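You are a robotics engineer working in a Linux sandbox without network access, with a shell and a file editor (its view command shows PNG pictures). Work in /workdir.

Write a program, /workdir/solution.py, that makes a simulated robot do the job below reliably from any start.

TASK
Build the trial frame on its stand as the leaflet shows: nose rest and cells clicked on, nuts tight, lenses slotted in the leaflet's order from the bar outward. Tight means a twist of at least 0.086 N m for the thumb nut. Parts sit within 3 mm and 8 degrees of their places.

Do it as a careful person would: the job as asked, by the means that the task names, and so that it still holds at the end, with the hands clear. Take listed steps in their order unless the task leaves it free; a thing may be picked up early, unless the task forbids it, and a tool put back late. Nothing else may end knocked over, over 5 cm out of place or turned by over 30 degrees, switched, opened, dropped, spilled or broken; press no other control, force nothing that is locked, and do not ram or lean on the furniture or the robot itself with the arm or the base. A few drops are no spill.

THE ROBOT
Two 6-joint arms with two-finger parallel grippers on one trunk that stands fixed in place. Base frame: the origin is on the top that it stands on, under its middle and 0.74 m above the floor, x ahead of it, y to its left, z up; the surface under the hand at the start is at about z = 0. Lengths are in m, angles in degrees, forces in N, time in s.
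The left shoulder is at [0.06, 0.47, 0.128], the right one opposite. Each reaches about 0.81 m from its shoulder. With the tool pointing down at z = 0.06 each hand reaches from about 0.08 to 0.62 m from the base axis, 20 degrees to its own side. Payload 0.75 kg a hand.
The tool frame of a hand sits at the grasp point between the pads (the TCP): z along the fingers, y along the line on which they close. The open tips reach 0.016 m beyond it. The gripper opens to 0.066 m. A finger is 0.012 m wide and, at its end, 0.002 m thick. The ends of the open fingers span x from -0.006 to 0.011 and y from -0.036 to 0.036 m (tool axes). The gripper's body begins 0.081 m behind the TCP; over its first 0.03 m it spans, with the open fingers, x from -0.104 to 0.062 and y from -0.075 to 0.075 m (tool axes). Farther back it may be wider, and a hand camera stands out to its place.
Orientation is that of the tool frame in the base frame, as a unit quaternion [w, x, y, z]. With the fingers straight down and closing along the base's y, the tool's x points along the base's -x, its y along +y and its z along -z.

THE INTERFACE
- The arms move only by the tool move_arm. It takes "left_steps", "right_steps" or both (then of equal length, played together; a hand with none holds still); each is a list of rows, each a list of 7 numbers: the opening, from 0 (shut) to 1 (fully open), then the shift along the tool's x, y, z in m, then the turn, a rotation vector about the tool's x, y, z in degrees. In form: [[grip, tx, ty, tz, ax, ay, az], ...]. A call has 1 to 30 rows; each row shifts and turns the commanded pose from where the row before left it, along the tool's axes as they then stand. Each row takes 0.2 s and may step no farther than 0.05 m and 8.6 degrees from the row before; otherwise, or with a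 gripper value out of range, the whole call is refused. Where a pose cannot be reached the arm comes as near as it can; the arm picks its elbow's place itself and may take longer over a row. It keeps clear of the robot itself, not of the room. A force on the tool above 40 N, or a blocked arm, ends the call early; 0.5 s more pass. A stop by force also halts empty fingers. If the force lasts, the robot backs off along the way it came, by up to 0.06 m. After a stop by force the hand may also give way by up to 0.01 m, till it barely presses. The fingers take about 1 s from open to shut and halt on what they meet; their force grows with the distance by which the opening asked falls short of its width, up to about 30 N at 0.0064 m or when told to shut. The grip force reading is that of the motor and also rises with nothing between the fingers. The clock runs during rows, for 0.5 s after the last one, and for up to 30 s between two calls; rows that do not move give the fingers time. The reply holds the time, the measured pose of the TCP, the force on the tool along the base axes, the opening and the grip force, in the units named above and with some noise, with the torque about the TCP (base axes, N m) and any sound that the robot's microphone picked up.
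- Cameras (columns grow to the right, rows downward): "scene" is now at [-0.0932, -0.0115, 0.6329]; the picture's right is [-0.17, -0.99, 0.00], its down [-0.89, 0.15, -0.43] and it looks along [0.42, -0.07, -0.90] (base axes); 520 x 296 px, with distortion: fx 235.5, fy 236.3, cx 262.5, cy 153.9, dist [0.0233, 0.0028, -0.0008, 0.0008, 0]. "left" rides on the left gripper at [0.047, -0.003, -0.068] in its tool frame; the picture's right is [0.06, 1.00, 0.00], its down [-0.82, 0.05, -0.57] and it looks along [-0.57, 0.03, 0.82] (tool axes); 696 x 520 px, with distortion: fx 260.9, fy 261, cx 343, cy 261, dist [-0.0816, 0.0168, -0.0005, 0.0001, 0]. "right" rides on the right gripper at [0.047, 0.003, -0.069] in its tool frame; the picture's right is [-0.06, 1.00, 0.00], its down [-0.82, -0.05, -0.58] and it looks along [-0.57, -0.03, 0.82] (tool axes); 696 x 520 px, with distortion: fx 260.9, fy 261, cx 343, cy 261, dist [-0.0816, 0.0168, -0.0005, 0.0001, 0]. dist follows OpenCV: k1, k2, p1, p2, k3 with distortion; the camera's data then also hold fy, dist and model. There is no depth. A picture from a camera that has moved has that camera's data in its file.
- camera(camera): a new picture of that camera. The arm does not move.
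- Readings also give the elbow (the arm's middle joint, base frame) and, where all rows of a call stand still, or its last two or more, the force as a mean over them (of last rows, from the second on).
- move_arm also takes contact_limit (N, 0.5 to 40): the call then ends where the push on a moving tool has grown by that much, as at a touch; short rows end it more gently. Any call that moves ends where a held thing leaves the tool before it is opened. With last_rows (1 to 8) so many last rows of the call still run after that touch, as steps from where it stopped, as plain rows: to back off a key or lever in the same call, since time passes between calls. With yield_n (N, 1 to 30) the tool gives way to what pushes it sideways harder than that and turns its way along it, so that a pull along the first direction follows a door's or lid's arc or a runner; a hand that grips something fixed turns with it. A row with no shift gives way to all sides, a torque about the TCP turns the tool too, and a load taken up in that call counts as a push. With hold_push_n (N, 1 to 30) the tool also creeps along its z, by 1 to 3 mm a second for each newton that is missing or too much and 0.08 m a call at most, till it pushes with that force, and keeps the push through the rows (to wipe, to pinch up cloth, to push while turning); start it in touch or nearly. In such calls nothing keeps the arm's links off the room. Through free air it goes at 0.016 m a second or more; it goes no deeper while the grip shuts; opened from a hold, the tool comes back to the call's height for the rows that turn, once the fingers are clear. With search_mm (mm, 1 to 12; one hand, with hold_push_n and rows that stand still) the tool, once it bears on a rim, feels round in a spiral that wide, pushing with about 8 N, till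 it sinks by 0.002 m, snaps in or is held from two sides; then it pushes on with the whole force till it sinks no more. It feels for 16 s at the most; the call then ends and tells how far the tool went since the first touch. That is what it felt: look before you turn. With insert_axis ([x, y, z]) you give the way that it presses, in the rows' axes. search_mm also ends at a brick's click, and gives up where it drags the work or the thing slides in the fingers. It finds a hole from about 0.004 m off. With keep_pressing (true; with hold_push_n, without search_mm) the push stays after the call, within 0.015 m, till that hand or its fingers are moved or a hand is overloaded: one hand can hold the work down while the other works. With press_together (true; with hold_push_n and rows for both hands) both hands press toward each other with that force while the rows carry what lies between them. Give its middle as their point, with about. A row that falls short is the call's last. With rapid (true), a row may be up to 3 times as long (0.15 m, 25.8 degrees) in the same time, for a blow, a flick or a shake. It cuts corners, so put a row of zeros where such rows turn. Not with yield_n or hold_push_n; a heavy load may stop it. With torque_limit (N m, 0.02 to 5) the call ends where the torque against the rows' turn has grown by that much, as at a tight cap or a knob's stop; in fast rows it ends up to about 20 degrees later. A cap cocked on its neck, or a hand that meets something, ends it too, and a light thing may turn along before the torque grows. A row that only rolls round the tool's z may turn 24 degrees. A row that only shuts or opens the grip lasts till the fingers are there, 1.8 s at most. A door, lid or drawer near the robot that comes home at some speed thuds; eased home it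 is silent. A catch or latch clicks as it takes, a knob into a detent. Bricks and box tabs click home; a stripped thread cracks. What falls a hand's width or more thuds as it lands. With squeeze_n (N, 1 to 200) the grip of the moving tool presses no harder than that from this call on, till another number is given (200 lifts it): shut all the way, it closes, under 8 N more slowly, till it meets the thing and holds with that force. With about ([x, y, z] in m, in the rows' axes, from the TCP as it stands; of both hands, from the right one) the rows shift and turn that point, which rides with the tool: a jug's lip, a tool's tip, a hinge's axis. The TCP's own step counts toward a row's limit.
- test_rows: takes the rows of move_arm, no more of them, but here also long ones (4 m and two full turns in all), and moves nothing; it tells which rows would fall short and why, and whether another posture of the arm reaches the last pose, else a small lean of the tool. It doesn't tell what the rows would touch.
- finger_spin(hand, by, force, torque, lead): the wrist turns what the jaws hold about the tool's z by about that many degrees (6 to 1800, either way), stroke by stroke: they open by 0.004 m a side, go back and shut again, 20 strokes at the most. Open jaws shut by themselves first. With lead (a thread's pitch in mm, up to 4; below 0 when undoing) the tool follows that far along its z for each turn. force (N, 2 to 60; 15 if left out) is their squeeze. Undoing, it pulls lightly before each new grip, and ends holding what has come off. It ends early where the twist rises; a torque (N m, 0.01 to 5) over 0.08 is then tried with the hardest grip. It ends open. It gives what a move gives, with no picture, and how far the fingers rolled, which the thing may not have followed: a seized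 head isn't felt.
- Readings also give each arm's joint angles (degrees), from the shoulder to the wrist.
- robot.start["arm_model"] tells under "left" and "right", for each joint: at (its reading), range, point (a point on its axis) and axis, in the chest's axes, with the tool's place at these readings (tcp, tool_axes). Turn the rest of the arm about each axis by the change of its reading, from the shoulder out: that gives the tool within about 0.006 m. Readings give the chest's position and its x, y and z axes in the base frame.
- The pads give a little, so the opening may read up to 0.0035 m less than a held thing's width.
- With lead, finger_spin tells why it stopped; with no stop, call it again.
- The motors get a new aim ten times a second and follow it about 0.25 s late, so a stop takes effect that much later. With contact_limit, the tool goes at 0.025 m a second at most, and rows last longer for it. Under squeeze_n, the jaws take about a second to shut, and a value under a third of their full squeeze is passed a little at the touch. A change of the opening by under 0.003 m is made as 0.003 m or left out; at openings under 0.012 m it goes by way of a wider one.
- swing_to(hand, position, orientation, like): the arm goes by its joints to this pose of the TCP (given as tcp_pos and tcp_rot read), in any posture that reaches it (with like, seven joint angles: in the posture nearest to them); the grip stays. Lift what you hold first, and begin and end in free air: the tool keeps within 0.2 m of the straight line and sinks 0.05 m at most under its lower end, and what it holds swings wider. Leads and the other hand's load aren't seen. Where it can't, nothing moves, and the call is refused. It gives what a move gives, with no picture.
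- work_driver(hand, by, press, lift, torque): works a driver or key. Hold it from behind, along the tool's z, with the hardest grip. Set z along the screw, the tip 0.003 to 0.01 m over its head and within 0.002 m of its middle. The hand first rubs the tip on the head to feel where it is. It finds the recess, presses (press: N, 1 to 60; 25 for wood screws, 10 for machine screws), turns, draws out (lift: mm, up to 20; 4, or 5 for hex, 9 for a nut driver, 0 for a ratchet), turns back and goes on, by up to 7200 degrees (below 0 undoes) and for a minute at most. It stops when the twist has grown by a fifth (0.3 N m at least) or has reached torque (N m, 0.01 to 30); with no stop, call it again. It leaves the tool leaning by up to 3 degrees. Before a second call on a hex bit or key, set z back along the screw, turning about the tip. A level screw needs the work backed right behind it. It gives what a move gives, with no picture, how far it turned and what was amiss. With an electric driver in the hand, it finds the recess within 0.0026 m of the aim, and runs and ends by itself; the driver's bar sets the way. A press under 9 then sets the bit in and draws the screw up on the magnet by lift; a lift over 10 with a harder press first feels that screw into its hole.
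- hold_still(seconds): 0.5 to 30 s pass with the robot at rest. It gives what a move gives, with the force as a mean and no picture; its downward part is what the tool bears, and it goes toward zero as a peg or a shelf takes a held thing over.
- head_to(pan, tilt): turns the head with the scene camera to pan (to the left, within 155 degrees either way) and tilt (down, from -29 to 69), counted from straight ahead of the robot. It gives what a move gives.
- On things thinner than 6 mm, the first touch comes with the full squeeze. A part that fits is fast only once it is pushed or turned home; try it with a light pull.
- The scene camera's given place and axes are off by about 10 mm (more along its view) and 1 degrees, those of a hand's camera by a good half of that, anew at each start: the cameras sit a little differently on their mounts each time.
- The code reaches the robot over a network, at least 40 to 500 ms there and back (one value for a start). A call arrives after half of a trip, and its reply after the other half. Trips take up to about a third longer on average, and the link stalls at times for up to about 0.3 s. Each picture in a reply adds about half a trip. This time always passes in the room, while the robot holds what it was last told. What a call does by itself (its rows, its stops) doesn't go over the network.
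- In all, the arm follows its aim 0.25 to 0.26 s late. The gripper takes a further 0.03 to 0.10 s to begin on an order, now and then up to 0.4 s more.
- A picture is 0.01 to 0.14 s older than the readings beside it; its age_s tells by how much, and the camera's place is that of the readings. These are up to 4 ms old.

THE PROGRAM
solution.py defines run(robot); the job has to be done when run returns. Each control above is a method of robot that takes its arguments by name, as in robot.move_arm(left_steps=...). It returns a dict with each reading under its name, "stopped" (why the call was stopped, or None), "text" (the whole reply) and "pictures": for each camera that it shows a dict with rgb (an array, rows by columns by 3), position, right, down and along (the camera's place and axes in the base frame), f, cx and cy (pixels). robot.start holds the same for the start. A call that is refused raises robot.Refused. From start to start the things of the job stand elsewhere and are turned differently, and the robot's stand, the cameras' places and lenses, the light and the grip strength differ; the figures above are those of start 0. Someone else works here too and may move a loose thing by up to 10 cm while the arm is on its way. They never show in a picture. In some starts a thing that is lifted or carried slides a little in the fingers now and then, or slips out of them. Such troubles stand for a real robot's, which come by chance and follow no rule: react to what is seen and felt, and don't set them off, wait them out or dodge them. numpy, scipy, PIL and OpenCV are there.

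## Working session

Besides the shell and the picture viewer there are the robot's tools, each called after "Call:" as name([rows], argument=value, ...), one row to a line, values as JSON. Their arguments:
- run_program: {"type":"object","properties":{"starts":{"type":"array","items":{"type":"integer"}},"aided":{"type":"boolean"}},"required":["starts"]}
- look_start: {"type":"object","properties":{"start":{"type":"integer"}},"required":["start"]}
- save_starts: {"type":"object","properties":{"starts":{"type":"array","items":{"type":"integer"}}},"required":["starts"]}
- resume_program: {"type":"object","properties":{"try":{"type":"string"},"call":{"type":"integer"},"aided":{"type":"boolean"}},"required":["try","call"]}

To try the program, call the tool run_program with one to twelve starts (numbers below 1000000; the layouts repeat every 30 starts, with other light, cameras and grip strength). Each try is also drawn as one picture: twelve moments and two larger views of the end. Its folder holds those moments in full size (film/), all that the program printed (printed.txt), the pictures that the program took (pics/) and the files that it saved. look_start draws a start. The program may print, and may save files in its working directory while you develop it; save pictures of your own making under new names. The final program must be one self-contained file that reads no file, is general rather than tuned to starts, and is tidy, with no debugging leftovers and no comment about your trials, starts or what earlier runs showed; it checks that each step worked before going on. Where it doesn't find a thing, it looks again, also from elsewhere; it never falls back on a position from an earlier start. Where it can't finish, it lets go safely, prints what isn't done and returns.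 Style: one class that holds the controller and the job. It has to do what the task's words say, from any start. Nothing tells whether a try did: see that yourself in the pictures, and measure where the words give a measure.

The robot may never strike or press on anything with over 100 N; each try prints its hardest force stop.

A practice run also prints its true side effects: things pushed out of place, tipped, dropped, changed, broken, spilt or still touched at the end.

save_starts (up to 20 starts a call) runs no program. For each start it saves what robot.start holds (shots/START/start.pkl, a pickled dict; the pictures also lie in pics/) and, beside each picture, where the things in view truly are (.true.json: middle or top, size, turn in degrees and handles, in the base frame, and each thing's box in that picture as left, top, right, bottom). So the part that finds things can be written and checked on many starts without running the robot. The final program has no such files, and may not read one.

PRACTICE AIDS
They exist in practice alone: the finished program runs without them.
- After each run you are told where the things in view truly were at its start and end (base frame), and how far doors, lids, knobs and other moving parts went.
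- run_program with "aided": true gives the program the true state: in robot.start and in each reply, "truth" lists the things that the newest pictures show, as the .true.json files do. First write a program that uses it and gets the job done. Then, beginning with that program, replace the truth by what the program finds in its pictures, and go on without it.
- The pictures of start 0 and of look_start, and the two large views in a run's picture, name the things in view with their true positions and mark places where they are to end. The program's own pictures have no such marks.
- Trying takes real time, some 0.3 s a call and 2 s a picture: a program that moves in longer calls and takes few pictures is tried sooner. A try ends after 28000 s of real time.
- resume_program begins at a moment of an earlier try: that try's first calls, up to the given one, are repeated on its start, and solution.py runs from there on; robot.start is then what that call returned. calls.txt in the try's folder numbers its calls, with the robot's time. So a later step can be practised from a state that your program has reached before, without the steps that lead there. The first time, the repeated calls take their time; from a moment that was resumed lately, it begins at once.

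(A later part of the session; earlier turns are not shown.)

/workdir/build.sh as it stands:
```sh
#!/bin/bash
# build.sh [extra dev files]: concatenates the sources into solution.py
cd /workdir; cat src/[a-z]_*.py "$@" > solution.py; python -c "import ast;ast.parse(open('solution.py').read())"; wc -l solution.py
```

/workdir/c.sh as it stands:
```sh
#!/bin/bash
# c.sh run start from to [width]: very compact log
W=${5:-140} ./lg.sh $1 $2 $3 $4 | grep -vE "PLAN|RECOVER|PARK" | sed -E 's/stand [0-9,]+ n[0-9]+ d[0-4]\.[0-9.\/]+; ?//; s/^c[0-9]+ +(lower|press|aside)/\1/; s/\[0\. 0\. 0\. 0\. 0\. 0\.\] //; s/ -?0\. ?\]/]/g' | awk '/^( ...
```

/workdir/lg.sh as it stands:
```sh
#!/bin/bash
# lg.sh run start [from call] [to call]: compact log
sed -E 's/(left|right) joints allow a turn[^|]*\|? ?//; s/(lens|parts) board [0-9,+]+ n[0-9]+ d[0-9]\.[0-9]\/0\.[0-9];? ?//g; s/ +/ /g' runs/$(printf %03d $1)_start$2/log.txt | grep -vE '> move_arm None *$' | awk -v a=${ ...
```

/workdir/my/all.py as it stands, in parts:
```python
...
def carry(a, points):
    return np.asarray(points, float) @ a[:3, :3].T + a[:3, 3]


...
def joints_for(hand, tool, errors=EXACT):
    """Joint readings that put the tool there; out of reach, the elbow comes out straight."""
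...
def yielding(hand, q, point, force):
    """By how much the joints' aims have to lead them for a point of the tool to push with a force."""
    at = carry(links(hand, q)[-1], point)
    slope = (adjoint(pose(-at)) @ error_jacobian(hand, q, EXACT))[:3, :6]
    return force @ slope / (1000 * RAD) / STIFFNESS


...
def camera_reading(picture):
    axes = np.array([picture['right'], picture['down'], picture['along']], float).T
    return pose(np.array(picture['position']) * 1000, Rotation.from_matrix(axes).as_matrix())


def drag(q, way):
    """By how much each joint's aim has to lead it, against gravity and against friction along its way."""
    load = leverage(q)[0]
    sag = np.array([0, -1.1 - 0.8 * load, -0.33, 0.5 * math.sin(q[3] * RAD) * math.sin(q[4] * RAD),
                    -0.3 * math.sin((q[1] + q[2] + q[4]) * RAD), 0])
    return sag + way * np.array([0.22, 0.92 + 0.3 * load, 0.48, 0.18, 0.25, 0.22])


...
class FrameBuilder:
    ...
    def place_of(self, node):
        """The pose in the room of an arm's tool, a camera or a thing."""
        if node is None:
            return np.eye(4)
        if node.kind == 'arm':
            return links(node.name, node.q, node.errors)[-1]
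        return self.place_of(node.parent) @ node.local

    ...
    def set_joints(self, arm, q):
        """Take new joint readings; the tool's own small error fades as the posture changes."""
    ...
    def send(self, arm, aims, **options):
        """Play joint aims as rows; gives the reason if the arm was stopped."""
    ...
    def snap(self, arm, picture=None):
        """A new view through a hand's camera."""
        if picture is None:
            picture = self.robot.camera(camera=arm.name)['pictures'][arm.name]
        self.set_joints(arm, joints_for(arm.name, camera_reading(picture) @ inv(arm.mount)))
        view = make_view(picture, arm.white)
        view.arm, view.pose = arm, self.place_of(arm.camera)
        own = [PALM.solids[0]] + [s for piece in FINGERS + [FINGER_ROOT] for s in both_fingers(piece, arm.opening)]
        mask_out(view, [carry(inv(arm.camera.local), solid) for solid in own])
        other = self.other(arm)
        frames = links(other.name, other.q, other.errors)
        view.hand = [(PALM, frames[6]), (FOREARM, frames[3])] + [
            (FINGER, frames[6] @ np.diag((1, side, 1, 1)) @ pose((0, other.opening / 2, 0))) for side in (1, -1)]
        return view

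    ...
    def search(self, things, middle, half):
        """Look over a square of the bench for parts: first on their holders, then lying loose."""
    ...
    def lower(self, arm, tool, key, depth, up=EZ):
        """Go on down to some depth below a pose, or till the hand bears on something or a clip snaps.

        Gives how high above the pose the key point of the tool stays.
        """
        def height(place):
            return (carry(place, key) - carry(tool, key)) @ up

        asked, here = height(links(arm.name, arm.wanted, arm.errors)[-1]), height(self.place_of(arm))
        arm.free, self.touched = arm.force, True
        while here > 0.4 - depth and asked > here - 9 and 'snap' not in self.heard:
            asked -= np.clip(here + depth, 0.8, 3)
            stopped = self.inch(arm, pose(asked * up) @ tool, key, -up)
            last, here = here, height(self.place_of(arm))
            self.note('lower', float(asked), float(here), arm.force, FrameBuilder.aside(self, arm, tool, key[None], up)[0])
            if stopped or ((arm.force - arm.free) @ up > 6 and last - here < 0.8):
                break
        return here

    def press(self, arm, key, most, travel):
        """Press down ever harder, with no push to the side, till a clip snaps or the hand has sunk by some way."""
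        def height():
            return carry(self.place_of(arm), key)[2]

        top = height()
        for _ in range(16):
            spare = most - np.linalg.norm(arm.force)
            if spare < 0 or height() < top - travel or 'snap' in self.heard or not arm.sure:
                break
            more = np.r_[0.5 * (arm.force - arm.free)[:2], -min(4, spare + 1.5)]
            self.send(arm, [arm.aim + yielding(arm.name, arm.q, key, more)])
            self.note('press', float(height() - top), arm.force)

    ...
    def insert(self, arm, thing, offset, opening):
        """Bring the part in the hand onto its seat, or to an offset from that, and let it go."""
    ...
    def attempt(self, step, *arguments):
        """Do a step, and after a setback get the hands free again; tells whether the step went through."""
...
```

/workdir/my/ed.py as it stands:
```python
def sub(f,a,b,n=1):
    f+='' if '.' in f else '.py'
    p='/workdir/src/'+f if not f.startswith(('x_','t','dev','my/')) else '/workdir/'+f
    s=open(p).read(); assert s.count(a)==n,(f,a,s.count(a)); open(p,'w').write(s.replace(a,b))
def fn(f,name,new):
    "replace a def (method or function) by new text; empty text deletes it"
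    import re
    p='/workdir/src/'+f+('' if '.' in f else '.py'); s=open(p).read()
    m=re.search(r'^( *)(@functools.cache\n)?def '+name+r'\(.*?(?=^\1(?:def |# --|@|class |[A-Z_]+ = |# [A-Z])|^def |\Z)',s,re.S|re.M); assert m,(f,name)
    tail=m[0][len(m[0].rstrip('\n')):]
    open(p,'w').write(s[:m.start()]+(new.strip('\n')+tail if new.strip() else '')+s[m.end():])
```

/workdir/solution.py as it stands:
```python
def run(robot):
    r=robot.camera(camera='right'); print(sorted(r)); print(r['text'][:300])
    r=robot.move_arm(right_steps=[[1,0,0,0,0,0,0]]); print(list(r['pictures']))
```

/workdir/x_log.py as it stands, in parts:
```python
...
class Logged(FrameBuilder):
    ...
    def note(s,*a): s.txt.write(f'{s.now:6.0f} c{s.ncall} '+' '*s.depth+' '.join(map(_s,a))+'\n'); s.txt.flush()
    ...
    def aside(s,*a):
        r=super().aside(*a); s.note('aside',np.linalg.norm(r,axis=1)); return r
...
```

```bash
cd /workdir && T=0 BOX=100,20,600,420 Z=1 python v.py 22 34 31r 32r 33r 42r 2>&1; ./lg.sh 22 34 88 135 | grep -E "HAND_OVER|lower|press|>" | cut -c1-200; ./c.sh 22 39 597 810 150 | cut -c1-420
```

```text
c88 HAND_OVER nose rest grasp[ 0. 13. -38.5]z[ 0. -0.9 -0.5]y[1. 0. 0.] [244.9 1.2 184. 69.6 19.4 112.2]
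c123 lower 9.40 10.54 [-0.2 -4.4 2.7] [-1.3 0.5 0. ]
c124 lower 6.40 7.25 [-0.7 -5.4 2.9] [-1.1 -0.4 0. ]
c125 lower 3.40 2.97 [ 1.4 -0.9 2.3] [1. 0.5 0. ]
c126 lower 0.40 0.96 [-3.6 -6.4 2.4] [-0.2 -0.4 -0. ]
c127 lower -2.60 -0.23 [ 5.4 -3.8 7.8] [-0.8 -0.1 0. ]
c128 lower -5.37 -0.10 [ 3.6 -5. 8.2] [-0.8 -0.1 0. ]
c129 lower -8.27 -0.17 [ 2.5 -8. 11.7] [-0.7 -0.3 0. ]
c597 #126 L bar 65,69 n329 d0.3/0.2; left nut 57,57 n65 d0.3/0.9
c597 sits True [-0.1 0. 4.5] 0.78 [4.5]
c597 RUN_DOWN left nut
c599 #127 L bar 66,66 n331 d0.2/0.2; left nut 54,55 n65 d0.3/0.3
c601 #128 L bar 63,64 n336 d0.4/0.1; left nut 58,59 n69 d0.3/0.3
aside [0.5]; lower -0.00 3.38 [ 0.7 -1.5 1.1] [-0.6 0.3]; lower -3.00 -2.03 [ 3. -4.9 1.6] [0.4 0.5]; c611 stroke 300 1810 15.30 [ 2.9 -5.1 2.2]
c613 stroke 300 1510 14.30 [ 0.7 -1.9]
c615 stroke 300 1210 15.30 [ 2.4 -3.7 1.1]
c617 stroke 300 910 15.00 [-2. 5.1 -1. ]
c620 #129 L bar 43,44 n91 d2.1/0.2; left nut 56,58 n69 d1.6/1.1
c620 sits True [ 0.3 -0. 2.5] 1.01 [2.5]
c620 RUN_DOWN left nut
c622 #130 L bar 37,38 n71 d0.7/0.3; left nut 57,58 n69 d0.5/0.6
c624 #131 L bar 41,32 n66 d0.5/0.1; left nut 62,63 n73 d0.4/0.4
aside [0.7]; lower 0.00 0.82 [ 2.3 -2.5 3. ] [ 0.6 -0.3]; lower -0.81 0.80 [-2.2 4.6] [-1.3 0.3]; lower -1.61 0.90 [ 3. -6.1 -0.5] [0.4 1.]; lower -2.51 -3.19 [ 3.4 -7.5 0.8] [-0.7 -0.8]; c636 stroke 303 607 14.60 [-1.7 -0.4 0.7]
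c638 stroke 303 304 14.30 [-0.8 -0.9 0.1]
c640 stroke 303 1 14.60 [ 2.9 -8.4 2.7]
c643 #132 L bar 39,44 n69 d0.5/0.2; left nut 55,51 n70 d1.4/2.2
c643 sits True [-0.4 -0.5 -0.8] 2.08 [-0.8]
c643 TIGHTEN left nut
c645 #133 L bar 41,42 n76 d0.4/1.7; left nut 52,52 n71 d0.5/1.7
c647 #134 L bar 37,37 n74 d0.4/0.5; left nut 51,54 n73 d0.4/0.7
aside [0.3]; lower -0.00 0.40 [-0.3 -1.5 2.1] [-0.3 0.7]; c677 twists 21 2 -2 1 4 1 3 2 4 5 7 10 10 9 4 -2 -1 2 7 12 12 13 [-5.5 9.7 0.8]
c680 #135 L bar 41,46 n92 d0.2/0.3; left nut 58,55 n69 d1.2/1.7
c680 sits True [-0.4 -0.3 -1. ] 1.55 [-1.]
c680 EXAMINE right nut
c682 #136 L stand 70 n192 d1.2/0.2
c684 #137 L !lens board 50,18+7 n126; 
c686 #138 L stand 81,86 n224 d0.7/0.5
c686 best right nut 1 0.64 [254.5 181.1 14.2] up [-0. 0. 1.]
c686 best right nut 24 0.65 [254.6 181.1 14.2] up [-0. -0. 1.]
c686 PICK left right nut grasp[0. 0. 8.5]z[ 0. -0. -1.]y[1. 0.] [ 0. 0. 0. 0. 0. 150.] 39.60
c688 #139 L right nut 57,63 n48 d2.1/0.2
c690 #140 L right nut 68,67 n74 d0.9/0.2
aside [1.3]; aside [0.6]; lower -1.00 -0.38 [ 0.8 -1.5 2.5] [ 0.6 -1.]; c704 opening 13.90
c706 #141 L !lens board 51 n49; right nut 66,66 n54 d0.7/0.3
c706 INSERT left right nut [ 0. 0. 0. 0. 0. 150.] 29.60
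c708 #142 L right nut 63,65 n54 d0.0/0.2; bar 54,49 n362 d3.2/2.1
c708 SETBACK the bar is not as it was
c708 SET_ASIDE left
lower 16.67 15.02 [-0.3 1.6 1.1] [-0.5 1.9]; lower 13.67 8.59 [ 6.9 -9.5 0.3] [ 1.1 -0.1]; lower 10.67 7.21 [ 1.2 -1.2 1.3] [0.2 1.5]; lower 7.67 2.89 [ 4.4 -6.7 -1.6] [ 0.9 -1.3]; lower 4.78 5.91 [-1.8 2.3 0.9] [-0.3 0.5]; lower 1.78 2.51 [ 2. -3.8 0.9] [-0. 0.4]; lower -0.73 1.10 [-1.1 0.9 1.3] [-0.1 0.5]; lower -1.83 0.90 [ 3.9 -6. 1.7] [-0.2 0.5]; lower -2.72 0.91 [ 6.3 -8.1 4.2] [-0.2 0.5]; lower -3.63 0.80 [-1.
c727 EXAMINE bar
c730 #143 R 
c732 #144 R stand 62,62 n328 d1.3/0.1
c735 #145 L 
c735 PUSH_HOME bar
c737 #146 L 
c739 #147 L !lens board 46 n193; bar 63,61 n381 d0.7/0.5
aside [0.8]; aside [0.9]; lower -0.01 0.96 [ 0.8 -1. 5.2] [ 0.5 -0.]; lower -3.01 0.76 [-1.6 1.8 7.5] [0.4 0.2]; c755 #148 L bar 43,54 n403 d3.3/3.9
c755 sits True [-0.2 -2.2 5.5] 3.92 [2.3 8.8]
c755 EXAMINE bar
c758 #149 L 
c761 #150 R stand 62,63 n333 d1.8/0.1
c763 #151 R 
c763 PUSH_HOME bar
c765 #152 R 
c767 #153 R bar 47,49 n111 d1.5/1.2
aside [0.9]; aside [0.3]; lower 0.00 0.89 [-0.1 0.8 2.9] [-0. 0.7]; lower -3.00 0.25 [ 0.1 -0.2 7.3] [-0.1 -0.1]; lower -6.00 0.04 [-1. 0.8 14.3] [-0.1 -0.4]; c784 #154 R !parts board 49 n112; bar 39,46 n135 d2.8/4.4
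c784 sits True [-0.8 -1.3 11.1] 3.55 [13. 9.1]
c784 EXAMINE bar
c786 #155 R stand 63,62 n328 d1.2/0.1
c789 #156 L 
c793 #157 R stand 69,70 n327 d1.6/0.1
c793 PICK left bar grasp[52. 0. -4.]z[ 0. 0. -1.]y[ 0. -1.] 33.80
c796 #158 L bar 58,58 n265 d1.4/0.7
c798 #159 L bar 55,57 n275 d0.4/0.5
aside [0.9]; lower 1.19 0.70 [-1.6 6.4 -0.4] [-0.4 0.1]; lower 0.39 1.09 [-0.1 4. -0.6] [-0.2 0.3]; lower -0.71 -0.01 [ 2.1 -4.3 0.6] [-0.1 0.1]; c808 opening 8.80
c810 #160 L bar 49,44 n210 d0.5/1.0
c810 MAKE_WAY bar
c810 SET_ASIDE left
c810 SETBACK there is no room to put the bar down

"solution.py", line 2389, in build
any(self.attempt(self.get_bearings) for _ in range(3)) and self.work():

"solution.py", line 2376, in work
thing)

"solution.py", line 2310, in attempt


"solution.py", line 2473, in advance
s.now>LIMIT: raise TimeoutError

TimeoutError
```

View /workdir/my/a.png

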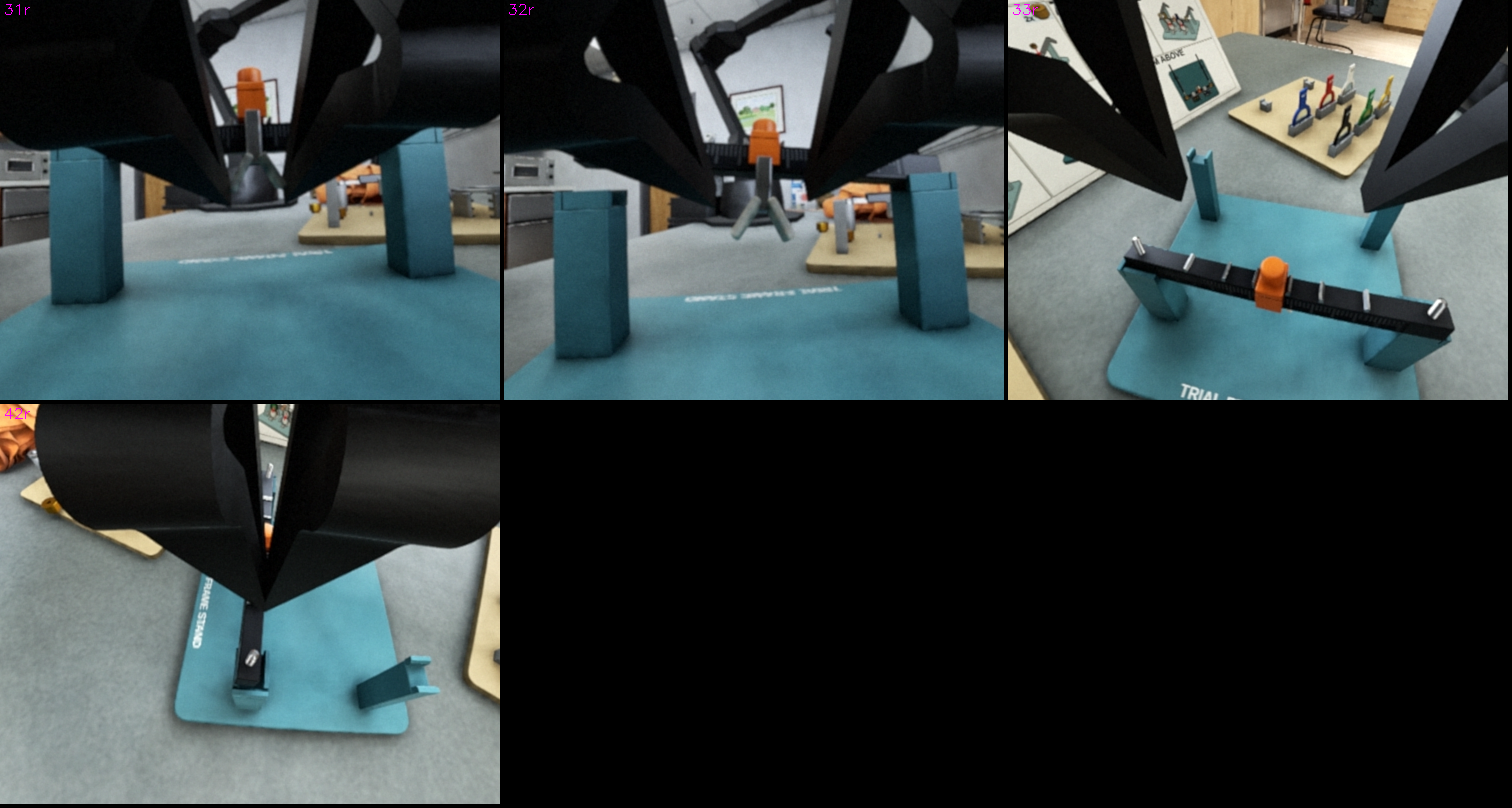

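```bash
cd /workdir && K=bar,rest python tr.py 22 49 40 80; ./c.sh 22 49 286 320 150 | cut -c1-200; T=0 BOX=100,20,600,400 Z=1 python v.py 22 49 45r 50r 51 52 55r 56r 2>&1
```

```text
#42 c203 [check_fit] rest(1,-23,63 y-2 t0)
#45 c233 [check_fit] bar(0,-35,73 y0 t102) rest(0,-26,81 y-1 t100)
#55 c290 [examine] rest(0,-30,80 y-2 t101)
c286 opening 13.80
c286 SETBACK the bar is not between the fingers as it should be
c288 EXAMINE bar
c290 #55 L 
c293 #56 R 
c296 #57 L stand 67,67 n469 d1.0/0.2
c296 best bar 24 0.30 [354. -9.7 57.5] up [0.2 0.3 0.9]
c296 LOSE bar
c296 FIND bar
c296 SEARCH [bar] [335.8 -3.9] 130
c299 #58 L stand 48,48 n698 d0.5/0.3
c302 #59 R 
c304 #60 R 
c304 best bar 24 0.40 [457.1 13.7 2. ] up [-0. 0.8 -0.5]
c304 EXAMINE bar
c306 #61 R 
c309 #62 L stand 51,54 n359 d1.5/0.3
c311 #63 L 
c311 best bar 1 0.34 [455.8 13.9 0.5] up [ 0. 0.4 -0.9]
c311 best bar 24 0.35 [459.2 34.2 1.8] up [ 0. 1. -0.3]
c311 MAKE_WAY bar
c311 EXAMINE bar
c313 #64 L 
c316 #65 R 
c319 #66 L 
c319 best bar 1 0.38 [457.5 32.2 2.3] up [-0. 0.7 -0.7]
c319 best bar 24 0.34 [461.7 61.5 1. ] up [-0. 1.]
c319 MAKE_WAY bar
c319 EXAMINE bar
```

View /workdir/my/a.png

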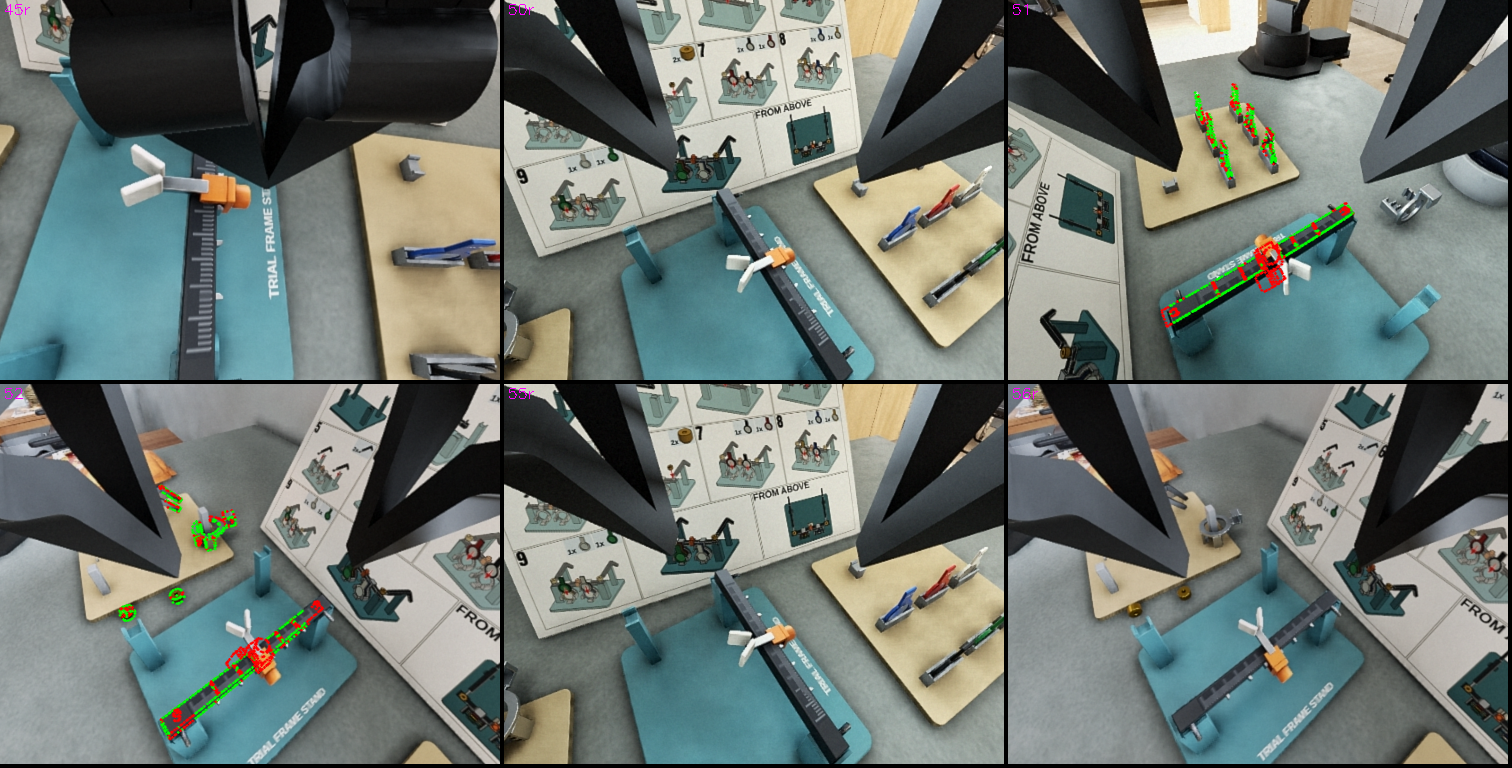

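```bash
cd /workdir && python - <<'EOF'
import re,glob,numpy as np,collections
D=collections.defaultdict(list);F=collections.defaultdict(list)
for f in sorted(glob.glob('runs/02[012]_start*/log.txt')):
    last={}
    for l in open(f):
        m=re.search(r'best (?:left |right )?([a-z ]+?) (\d+) (0\.\d+)',l)
        if m: last[m[1]]=float(m[3]) if m[2]=='1' else max(float(m[3]),last.get(m[1],0))
        if 'EXAMINE' in l: last={}
        m=re.search(r'PICK \w+ (?:left |right )?([a-z ]+?) grasp',l)
        if m: cur=m[1]; v=last.pop(cur,None); last={}
        if ' opening ' in l and 'v' in dir() and v: D[cur].append(v); v=None
for k,v in D.items(): print(k,len(v),np.sort(v)[:8],np.median(v))
EOF
./c.sh 22 34 977 1012 170 | cut -c1-220;  ./c.sh 22 54 827 850 170 | cut -c1-220; ./c.sh 22 39 521 565 170 | cut -c1-220
```

```text
bar 24 [0.46 0.5  0.54 0.55 0.55 0.56 0.57 0.58] 0.62
nose rest 19 [0.54 0.55 0.56 0.56 0.59 0.6  0.6  0.6 ] 0.6
cell 31 [0.48 0.5  0.51 0.53 0.55 0.56 0.56 0.57] 0.6
nut 35 [0.46 0.49 0.5  0.57 0.58 0.64 0.64 0.65] 0.71
side arm 6 [0.61 0.63 0.65 0.66 0.68 0.75] 0.655
blue lens 5 [0.53 0.6  0.64 0.65 0.75] 0.64
black lens 2 [0.31 0.36] 0.33499999999999996
c977 CHECK_FRAME
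c980 #188 L stand 66,66 n404 d0.7/0.2
c982 #189 L stand 69,69 n579 d0.5/0.1
c984 #190 L 
c984 final bar True 0.49 713 [0.6 0.2 1. ] 0.52
c984 final nose rest True 0.59 403 [ 0.5 0.2 -0.2] 1.19
c984 final left cell True 0.44 771 [ 0.5 -0.1 -0.6] 1.49
c984 final right cell True 0.47 850 [ 0.3 -0. 0.1] 0.85
c984 final left side arm True 0.52 396 [ 0.5 -0. 0.6] 0.86
c984 final right side arm True 0.56 203 [ 1.3 -0.2 0.7] 5.32
c984 final left nut True 0.53 93 [ 0.2 -0.2 0.4] 1.46
c984 final right nut True 0.59 115 [ 0.5 -0. 1.6] 1.74
c984 final red lens False 0.36 300 [ 0.5 -3.7 1.9] 7.58
c984 final black lens True 0.32 264 [-0.3 -0.6 3.8] 3.81
c984 final yellow lens True 0.50 270 [-0.3 -0.8 0.3] 2.29
c984 final blue lens True 0.56 294 [ 0.5 -0.2 0.6] 1.63
c984 final green lens True 0.54 325 [ 0.4 -0.7 0.8] 2.17
c984 final white lens True 0.58 363 [-0.1 -0.3 0.7] 1.42
c984 EXAMINE red lens
c986 #191 L 
c988 #192 L 
c990 #193 L 
c990 PICK left red lens grasp[ 0. 0. 38.]z[ 0. 0. -1.]y[0. 1.] 26.70
c992 #194 L red lens 42,49 n58 d0.6/1.7
c994 #195 L red lens 38,48 n64 d7.5/2.2
aside [1.1]; lower -0.89 0.58 [ 1.9 -6.4 2.2] [-0.3 0.]; lower -1.69 -1.51 [ 0.5 -0.8 3.1] [-0.1 0.2]; c1003 opening 0.00
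c1003 SETBACK the red lens is not between the fingers as it should be
c1004 EXAMINE red lens
c1006 #196 L 
c1008 #197 L 
c1010 #198 L stand 68,69 n361 d0.1/0.1
c1010 best red lens 1 0.33 [252.2 72. 63.1] up [-0.1 -0. 1. ]
c1010 best red lens 24 0.40 [254.8 72.9 41.8] up [-0.2 -0. 1. ]
c1010 MAKE_WAY red lens
c1010 EXAMINE red lens
c1012 #199 L 
c827 CHECK_FRAME
c829 #150 L 
c831 #151 L stand 74,74 n351 d0.8/0.4
c833 #152 L 
c833 final bar True 0.58 780 [0.3 0.4 1.2] 0.32
c833 final nose rest True 0.64 416 [ 0.4 -0.1 -0.9] 0.92
c833 final left cell True 0.52 656 [ 0.4 -0.4 -1. ] 0.59
c833 final right cell True 0.53 534 [ 0.5 -0. -0.7] 0.83
c833 final left side arm True 0.70 441 [-0.4 -0.3 -0.8] 3.22
c833 final right side arm True 0.43 486 [0.6 0.4] 4.73
c833 final left nut True 0.62 137 [-0.3 -0.4] 2.33
c833 final right nut True 0.58 145 [0.5 0. 0.5] 1.39
c833 final red lens True 0.56 160 [ 0.9 -0.7 0.2] 1.99
c833 final black lens False 0.28 188 [-1.8 5.4 3.6] 4.11
c833 final yellow lens True 0.61 209 [ 0.5 -0.9 0.3] 1.87
c833 final blue lens True 0.53 184 [ 0.5 -0.8 0.7] 2.08
c833 final green lens True 0.54 270 [ 0.4 -0.4 0.3] 2.18
c833 final white lens True 0.50 240 [ 0.7 -0.9 0.5] 2.18
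c833 EXAMINE black lens
c835 #153 L 
c838 #154 R 
c841 #155 R stand 72,72 n343 d0.6/0.2
c841 MAKE_WAY black lens
c841 EXAMINE black lens
c843 #156 R stand 72,72 n331 d1.8/0.4
c845 #157 R 
c847 #158 R 
c847 best black lens 1 0.32 [319.4 -18.9 54.3] up [-0. 0.1 1. ]
c847 best black lens 24 0.34 [320.9 -17.8 49.4] up [0.1 0.2 1. ]
c847 MAKE_WAY black lens
c847 EXAMINE black lens
c849 #159 R 
c521 #111 L left nut 69,70 n51 d0.5/1.1
c521 INSERT left left nut [ 0. 0. 0. 0. 0. 150.] 29.60
c523 #112 L left nut 47,47 n51 d0.1/0.6; bar 64,64 n365 d0.6/0.6
c525 #113 L left nut 48,49 n51 d0.1/0.3; bar 62,62 n373 d0.7/0.1
c531 #114 L left nut 49,50 n51 d0.0/0.2; bar 58,59 n313 d0.7/0.2
aside [1.9]; c538 #115 L !stand 43,44+2 n328; left nut 50,40 n51 d0.0/0.0; bar 58,59 n310 d0.6/0.2
c538 SETBACK the stand does not show
c539 SURVEY
c541 #116 R !parts board 50,54+3 n134; stand 57,58 n235 d0.5/0.2
c541 INSERT left left nut [ 0. 0. 0. 0. 0. 150.] 29.60
c543 #117 L left nut 47,47 n51 d0.1/0.3; bar 65,66 n356 d0.4/0.1
c545 #118 L left nut 48,47 n51 d0.1/0.1; bar 63,62 n368 d0.5/0.1
c551 #119 L left nut 47,47 n51 d0.0/0.1; bar 64,63 n306 d0.2/0.1
aside [1.7]; c558 #120 L !stand 46,47+2 n292; left nut 48,49 n51 d0.0/0.0; bar 60,60 n330 d0.4/0.2
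c558 SETBACK the stand does not show
c559 SURVEY
c561 #121 R 
c561 INSERT left left nut [ 0. 0. 0. 0. 0. 150.] 29.60
c563 #122 L left nut 49,49 n51 d0.0/0.1; bar 63,66 n358 d0.5/0.4
c565 #123 L left nut 45,47 n51 d0.1/0.1; bar 62,62 n368 d0.5/0.1

"solution.py", line 2389, in build
any(self.attempt(self.get_bearings) for _ in range(3)) and self.work():

"solution.py", line 2376, in work
thing)

"solution.py", line 2310, in attempt


"solution.py", line 2473, in advance
s.now>LIMIT: raise TimeoutError

TimeoutError
```

```bash
cd /workdir && cat my/ed.py
cat > my/e1.py <<'EOF'
import sys; sys.path.insert(0,'/workdir/my')
from ed import *
sub('g_look','''        self.set_joints(arm, joints_for(arm.name, camera_reading(picture) @ inv(arm.mount)))
''','')
sub('d_arms','np.array([0.22, 0.92 + 0.3 * load','np.array([0.17, 0.95 + 0.3 * load')
fn('k_hands','press','''    def press(self, arm, key, most, travel):
        """Press straight down ever harder, till a clip snaps or the hand has sunk by some way or slides aside."""
        start, lead = carry(self.place_of(arm), key), yielding(arm.name, arm.q, key, -EZ)
        rest = arm.q + drag(arm.q, np.sign(lead) * (0, 1, 1, 0, 0, 0)) + arm.bias[1]
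        for push in range(4, 70, 4):
            shift = carry(self.place_of(arm), key) - start
            self.note('press', shift, arm.force, arm.aim - arm.q - drag(arm.q, 0 * arm.q))
            if ('snap' in self.heard or not arm.sure or arm.force[2] > most
                    or shift[2] < -travel or np.linalg.norm(shift[:2]) > 2.5):
                break
            self.send(arm, [rest + push * lead])
''')
sub('k_hands','arm.free, self.touched = arm.force, True','free, self.touched = arm.force, True')
sub('k_hands','(arm.force - arm.free) @ up','(arm.force - free) @ up')
EOF
python my/e1.py; grep -n "arm.free" src/*.py
cat > x_exp.py <<'EOF'
RESUME='/workdir/runs/022_start49/states/127.pkl'
def experiment(B):
    for k in range(3):
        B.parts[1].pushes=0; B.heard=''
        B.attempt(B.push_home,B.parts[1])
EOF
./build.sh x_log.py x_exp.py; ls runs/022_start49/states runs/022_start32/states | tr '\n' ' '
```

```text
def sub(f,a,b,n=1):
    f+='' if '.' in f else '.py'
    p='/workdir/src/'+f if not f.startswith(('x_','t','dev','my/')) else '/workdir/'+f
    s=open(p).read(); assert s.count(a)==n,(f,a,s.count(a)); open(p,'w').write(s.replace(a,b))
def fn(f,name,new):
    "replace a def (method or function) by new text; empty text deletes it"
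    import re
    p='/workdir/src/'+f+('' if '.' in f else '.py'); s=open(p).read()
    m=re.search(r'^( *)(@functools.cache\n)?def '+name+r'\(.*?(?=^\1(?:def |# --|@|class |[A-Z_]+ = |# [A-Z])|^def |\Z)',s,re.S|re.M); assert m,(f,name)
    tail=m[0][len(m[0].rstrip('\n')):]
    open(p,'w').write(s[:m.start()]+(new.strip('\n')+tail if new.strip() else '')+s[m.end():])
2502 solution.py
runs/022_start32/states: 1004.pkl 1018.pkl 1047.pkl 1062.pkl 1115.pkl 114.pkl 142.pkl 159.pkl 175.pkl 199.pkl 21.pkl 213.pkl 241.pkl 268.pkl 284.pkl 319.pkl 334.pkl 337.pkl 36.pkl 370.pkl 378.pkl 392.pkl 416.pkl 449.pkl 463.pkl 497.pkl 503.pkl 518.pkl 522.pkl 53.pkl 536.pkl 549.pkl 563.pkl 581.pkl 60.pkl 610.pkl 632.pkl 688.pkl 694.pkl 707.pkl 726.pkl 728.pkl 736.pkl 765.pkl 784.pkl 832.pkl 846.pkl 87.pkl 878.pkl 893.pkl 917.pkl 933.pkl 958.pkl 979.pkl  runs/022_start49/states: 127.pkl 151.pkl 173.pkl 203.pkl 21.pkl 233.pkl 248.pkl 251.pkl 266.pkl 273.pkl 288.pkl 296.pkl 311.pkl 319.pkl 327.pkl 335.pkl 343.pkl 36.pkl 61.pkl 67.pkl 82.pkl 99.pkl 
```

Call:
resume_program(try="022_start49", call=127, aided=true)

```text
start 49: the program ran to its end; ended at 320 s after 76 calls; force stops 2, the hardest at 40 N; side effects: none; picture: runs/024_start49/film.png
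truly, at the start (base frame, m): trial frame stand middle [0.335, 0.025, 0.041], turned 5.0 degrees; bridge bar middle [0.392, -0.22, 0.032], turned -91.0 degrees; side arm middle [0.322, 0.338, 0.034], turned -95.0 degrees; side arm middle [0.306, 0.301, 0.033], turned -91.0 degrees; minus sphere lens middle [0.322, -0.216, 0.038], turned -91.0 degrees; plus sphere lens middle [0.263, -0.153, 0.038], turned -91.0 degrees; minus cylinder lens middle [0.26, -0.277, 0.038], turned -91.0 degrees; plus cylinder lens middle [0.323, -0.154, 0.038], turned -91.0 degrees; filter lens middle [0.262, -0.215, 0.038], turned -91.0 degrees; prism lens middle [0.32, -0.278, 0.038], turned -91.0 degrees; nose rest middle [0.313, 0.261, 0.016], turned 93.0 degrees; lens cell middle [0.396, 0.204, 0.028], turned 76.0 degrees; thumb nut middle [0.248, 0.149, 0.007], turned -1.0 degrees; lens cell middle [0.305, 0.204, 0.042], turned -91.0 degrees; thumb nut middle [0.308, 0.137, 0.006], turned -179.0 degrees; frame parts board middle [0.306, 0.259, 0.035], turned -91.0 degrees
truly, at the end (base frame, m): trial frame stand middle [0.335, 0.025, 0.041], turned 5.0 degrees; bridge bar middle [0.338, -0.005, 0.076], turned 5.0 degrees; side arm middle [0.322, 0.338, 0.034], turned -95.0 degrees; side arm middle [0.306, 0.301, 0.033], turned -91.0 degrees; minus sphere lens middle [0.322, -0.216, 0.038], turned -91.0 degrees; plus sphere lens middle [0.263, -0.153, 0.038], turned -91.0 degrees; plus cylinder lens middle [0.323, -0.154, 0.038], turned -91.0 degrees; filter lens middle [0.262, -0.215, 0.038], turned -91.0 degrees; nose rest middle [0.338, 0.001, 0.062], turned 4.0 degrees; lens cell middle [0.396, 0.204, 0.028], turned 76.0 degrees; thumb nut middle [0.248, 0.149, 0.007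], turned -1.0 degrees; lens cell middle [0.305, 0.204, 0.042], turned -91.0 degrees; thumb nut middle [0.308, 0.137, 0.006], turned -179.0 degrees; trial frame leaflet middle [0.557, -0.024, 0.133], turned -92.0 degrees; trial lens board middle [0.33, -0.218, 0.012], turned -91.0 degrees; orange t-shirt middle [0.302, 0.487, 0.028], its own corners (two of the hem, then the upper outer ends) [[0.239, 0.505, 0.002], [0.268, 0.418, 0.002], [0.298, 0.391, 0.001], [0.258, 0.569, 0.001]], the middle of its top edge [0.402, 0.466, 0.002], 20% lying open
```

```bash
cd /workdir && ./lg.sh 24 49 | cut -c1-170
```

```text
c0 PUSH_HOME nose rest
c4 #1 R stand 68,68 n454 d0.4/0.2; bar 61,64 n295 d0.2/0.8; nose rest 50,48 n154 d0.4/0.9
c6 #2 R stand 67,68 n454 d0.6/0.1; bar 60,65 n286 d0.6/0.2; nose rest 50,50 n156 d0.6/0.2
c11 aside [0.7]
c12 lower 0.01 1.05 [5. 7.2 1.9] [-1.4 -0.3 0. ]
c13 lower -2.99 0.95 [ 7.1 10.5 5.5] [-1.1 -0.5 0. ]
c14 lower -5.99 0.87 [6.9 9.4 8.1] [-0.8 -0.5 0. ]
c14 press [0. 0. 0.] [6.9 9.4 8.1] [ 0.3 -0.1 0.3 0.1 -0. -0.2]
c15 press [-0.1 0. 0. ] [1.1 3.4 8.7] [-0.1 1.5 0.4 -0. 0.1 -0.1]
c16 press [ 0.1 -0.1 -0. ] [-2.8 -2.6 9.7] [-0.1 1.8 0.6 -0.2 0. 0. ]
c17 press [ 0.4 -0.3 -0.1] [ 2.3 4.2 15.2] [-0. 2.1 0.8 -0.2 0.1 0. ]
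c18 press [ 0.5 -0.6 -0.5] [-3.2 -3.2 14. ] [-0.1 2.4 1. -0.2 0. 0. ]
c19 press [ 0.5 -0.9 -0.7] [-2.2 -0.9 16.1] [-0.1 2.7 1.2 -0.2 -0.1 0. ]
c20 > move_arm None heard: snap
c20 press [ 0.3 -0.7 -1.4] [ 3.5 8.2 25.8] [-0.1 3. 1.4 -0.3 -0. -0. ]
c23 #3 R stand 68,67 n444 d0.8/0.1; bar 62,64 n281 d0.7/0.1; nose rest 46,46 n150 d0.7/0.2
c23 sits True [-0.1 -0.2 0. ] 0.26 [0.]
c23 PUSH_HOME nose rest
c25 #4 R stand 69,69 n444 d0.2/0.0; bar 59,60 n295 d0.2/0.7; nose rest 45,45 n155 d0.4/0.7
c27 #5 R stand 68,68 n456 d1.0/0.1; bar 63,65 n223 d0.9/0.2; nose rest 48,51 n157 d1.0/0.3
c32 aside [0.8]
c33 lower 0.01 0.31 [3.7 8.2 0.9] [ 0.2 -0.1 0. ]
c34 lower -2.99 0.12 [2.6 5.5 9.6] [-0.2 -1. 0. ]
c34 press [0. 0. 0.] [2.6 5.5 9.6] [-0.1 0.5 0.3 -0.1 -0.1 0.2]
c35 press [ 0.2 0.1 -0. ] [-0.2 -0.4 7. ] [-0.1 1.5 0.3 -0. 0.1 -0. ]
c36 press [ 0.2 -0.1 -0. ] [-4.8 -6.7 6.8] [-0.1 1.8 0.4 -0.1 0.1 -0. ]
c37 press [ 0.3 -0.2 -0. ] [-3.4 -4.1 9. ] [-0.1 2.1 0.7 -0.2 -0. -0. ]
c38 press [ 0.3 -0.4 0. ] [-3.9 -3.9 11.9] [-0.1 2.4 1. -0.2 -0.1 -0. ]
c39 press [ 0.3 -0.3 -0.1] [-2.2 -3.2 15.9] [-0.1 2.8 1.1 -0.3 -0.1 -0. ]
c40 press [ 0.4 -0.3 -0.1] [-0.7 1.1 22.3] [-0.1 3.1 1.3 -0.4 -0.1 -0. ]
c41 press [ 0.4 -0.4 -0.1] [-2.1 -0.2 25.3] [-0.1 3.5 1.4 -0.4 -0.1 -0.1]
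c42 press [ 0.6 -0.5 -0.1] [ 0.2 2.6 28.2] [-0.1 3.8 1.6 -0.4 -0.1 -0.1]
c43 press [ 0.6 -0.7 -0.1] [ 3.1 7. 32.7] [-0.1 4.2 1.7 -0.5 -0.1 -0.1]
c44 press [ 0.7 -0.8 -0.1] [ 4.2 9.7 36. ] [-0.1 4.5 1.9 -0.6 -0.1 0. ]
c45 press [ 0.7 -0.8 -0.1] [-1.2 0.4 32.8] [-0.1 4.8 2.1 -0.7 -0.1 0. ]
c46 > move_arm stopped in row 1 (right hand): the force on the tool passed its limit at 40 N (the readings are from after the stop); the commanded pose is now the measure
c46 press [ 0.5 -0.6 0.2] [0.5 0.4 1.6] [ 0. 1.4 0.3 -0. -0. 0. ]
c47 > move_arm None stops so far: 1, the hardest at 40 N
c48 > move_arm None stops so far: 1, the hardest at 40 N
c49 #6 R stand 71,71 n420 d0.8/0.2; bar 62,63 n285 d0.7/0.2; nose rest 45,46 n146 d0.8/0.2
c49 sits True [ 0.2 -0.1 0.3] 0.39 [0.3]
c49 PUSH_HOME nose rest
c50 > swing_to None stops so far: 1, the hardest at 40 N
c51 > move_arm None stops so far: 1, the hardest at 40 N
c52 #7 R stand 68,68 n434 d0.3/0.0; bar 61,63 n296 d0.3/0.3; nose rest 52,51 n142 d0.2/0.3
c53 > move_arm None stops so far: 1, the hardest at 40 N
c54 #8 R stand 71,70 n423 d0.2/0.0; bar 60,64 n289 d0.2/0.2; nose rest 52,52 n146 d0.2/0.2
c55 > move_arm None stops so far: 1, the hardest at 40 N
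c56 > move_arm None stops so far: 1, the hardest at 40 N
c57 > move_arm None stops so far: 1, the hardest at 40 N
c58 > move_arm None stops so far: 1, the hardest at 40 N
c59 > move_arm None stops so far: 1, the hardest at 40 N
c59 aside [0.1]
c60 > move_arm None stops so far: 1, the hardest at 40 N
c60 lower -0.00 0.95 [2.6 4.5 6.3] [-0.2 -0.3 0. ]
c61 > move_arm None stops so far: 1, the hardest at 40 N
c61 lower -3.00 1.05 [3.7 4.7 0.5] [ 0. -0.2 0. ]
c62 > move_arm None stops so far: 1, the hardest at 40 N
c62 lower -6.00 0.85 [ 3.6 6.6 11.6] [ 0.1 -0.4 0. ]
c62 press [0. 0. 0.] [ 3.6 6.6 11.6] [-0. 0.6 0.3 -0. -0.1 0.1]
c63 > move_arm None stops so far: 1, the hardest at 40 N
c63 press [ 0.1 -0.1 -0. ] [ 3.3 7.8 15.1] [-0.1 1.6 0.2 -0.1 0.4 -0. ]
c64 > move_arm None stops so far: 1, the hardest at 40 N
c64 press [ 0.3 -0.7 -0. ] [-1.1 0. 9.7] [-0.1 1.9 0.4 -0.2 0.2 0. ]
c65 > move_arm None stops so far: 1, the hardest at 40 N
c65 press [ 0.4 -0.4 -0.1] [ 0.8 2.1 16.2] [-0.1 2.3 0.6 -0.3 0.3 -0. ]
c66 > move_arm None stops so far: 1, the hardest at 40 N
c66 press [ 0.4 -0.7 -0.1] [-0.4 1.4 15.6] [-0.1 2.7 0.6 -0.4 0.4 -0. ]
c67 > move_arm None stops so far: 1, the hardest at 40 N
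c67 press [ 0.3 -0.8 -0.1] [-3.8 -3.3 14.8] [-0.2 3. 0.9 -0.3 0.3 -0. ]
c68 > move_arm None stops so far: 1, the hardest at 40 N
c68 press [ 0.3 -0.7 -0.2] [-1.7 -1.4 19.2] [-0.2 3.3 1.1 -0.3 0.4 -0.1]
c69 > move_arm None stops so far: 1, the hardest at 40 N
c69 press [ 0.3 -1.3 -0.1] [-3.8 -3.7 17.6] [-0.2 3.6 1.4 -0.5 0.2 -0. ]
c70 > move_arm None stops so far: 1, the hardest at 40 N
c70 press [ 0.2 -1. -0.2] [ 2.9 8.8 29.6] [-0.2 3.9 1.6 -0.6 0.2 -0.1]
c71 > move_arm None stops so far: 1, the hardest at 40 N
c71 press [ 0.2 -1. -0.2] [ 0.7 4.1 29.3] [-0.2 4.3 1.7 -0.7 0.2 -0.1]
c72 > move_arm None stops so far: 1, the hardest at 40 N
c72 press [ 0.2 -1.1 -0.3] [-0.6 3.9 30.9] [-0.3 4.6 1.9 -0.7 0.2 -0. ]
c73 > move_arm None stops so far: 1, the hardest at 40 N
c73 press [ 0.3 -1.2 -0.3] [ 3.9 10.4 38.5] [-0.3 4.9 2.1 -0.7 0.2 -0.1]
c74 > move_arm stopped in row 2 (right hand): the force on the tool passed its limit at 40 N (the readings are from after the stop); the commanded pose is now the measure
c75 > move_arm None stops so far: 2, the hardest at 40 N
c76 #9 R stand 71,72 n445 d0.2/0.1; bar 69,69 n223 d0.1/0.1; nose rest 45,46 n144 d0.4/0.2
c76 sits True [-0.2 -0.1 1.2] 0.17 [1.2]
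c76 END
```

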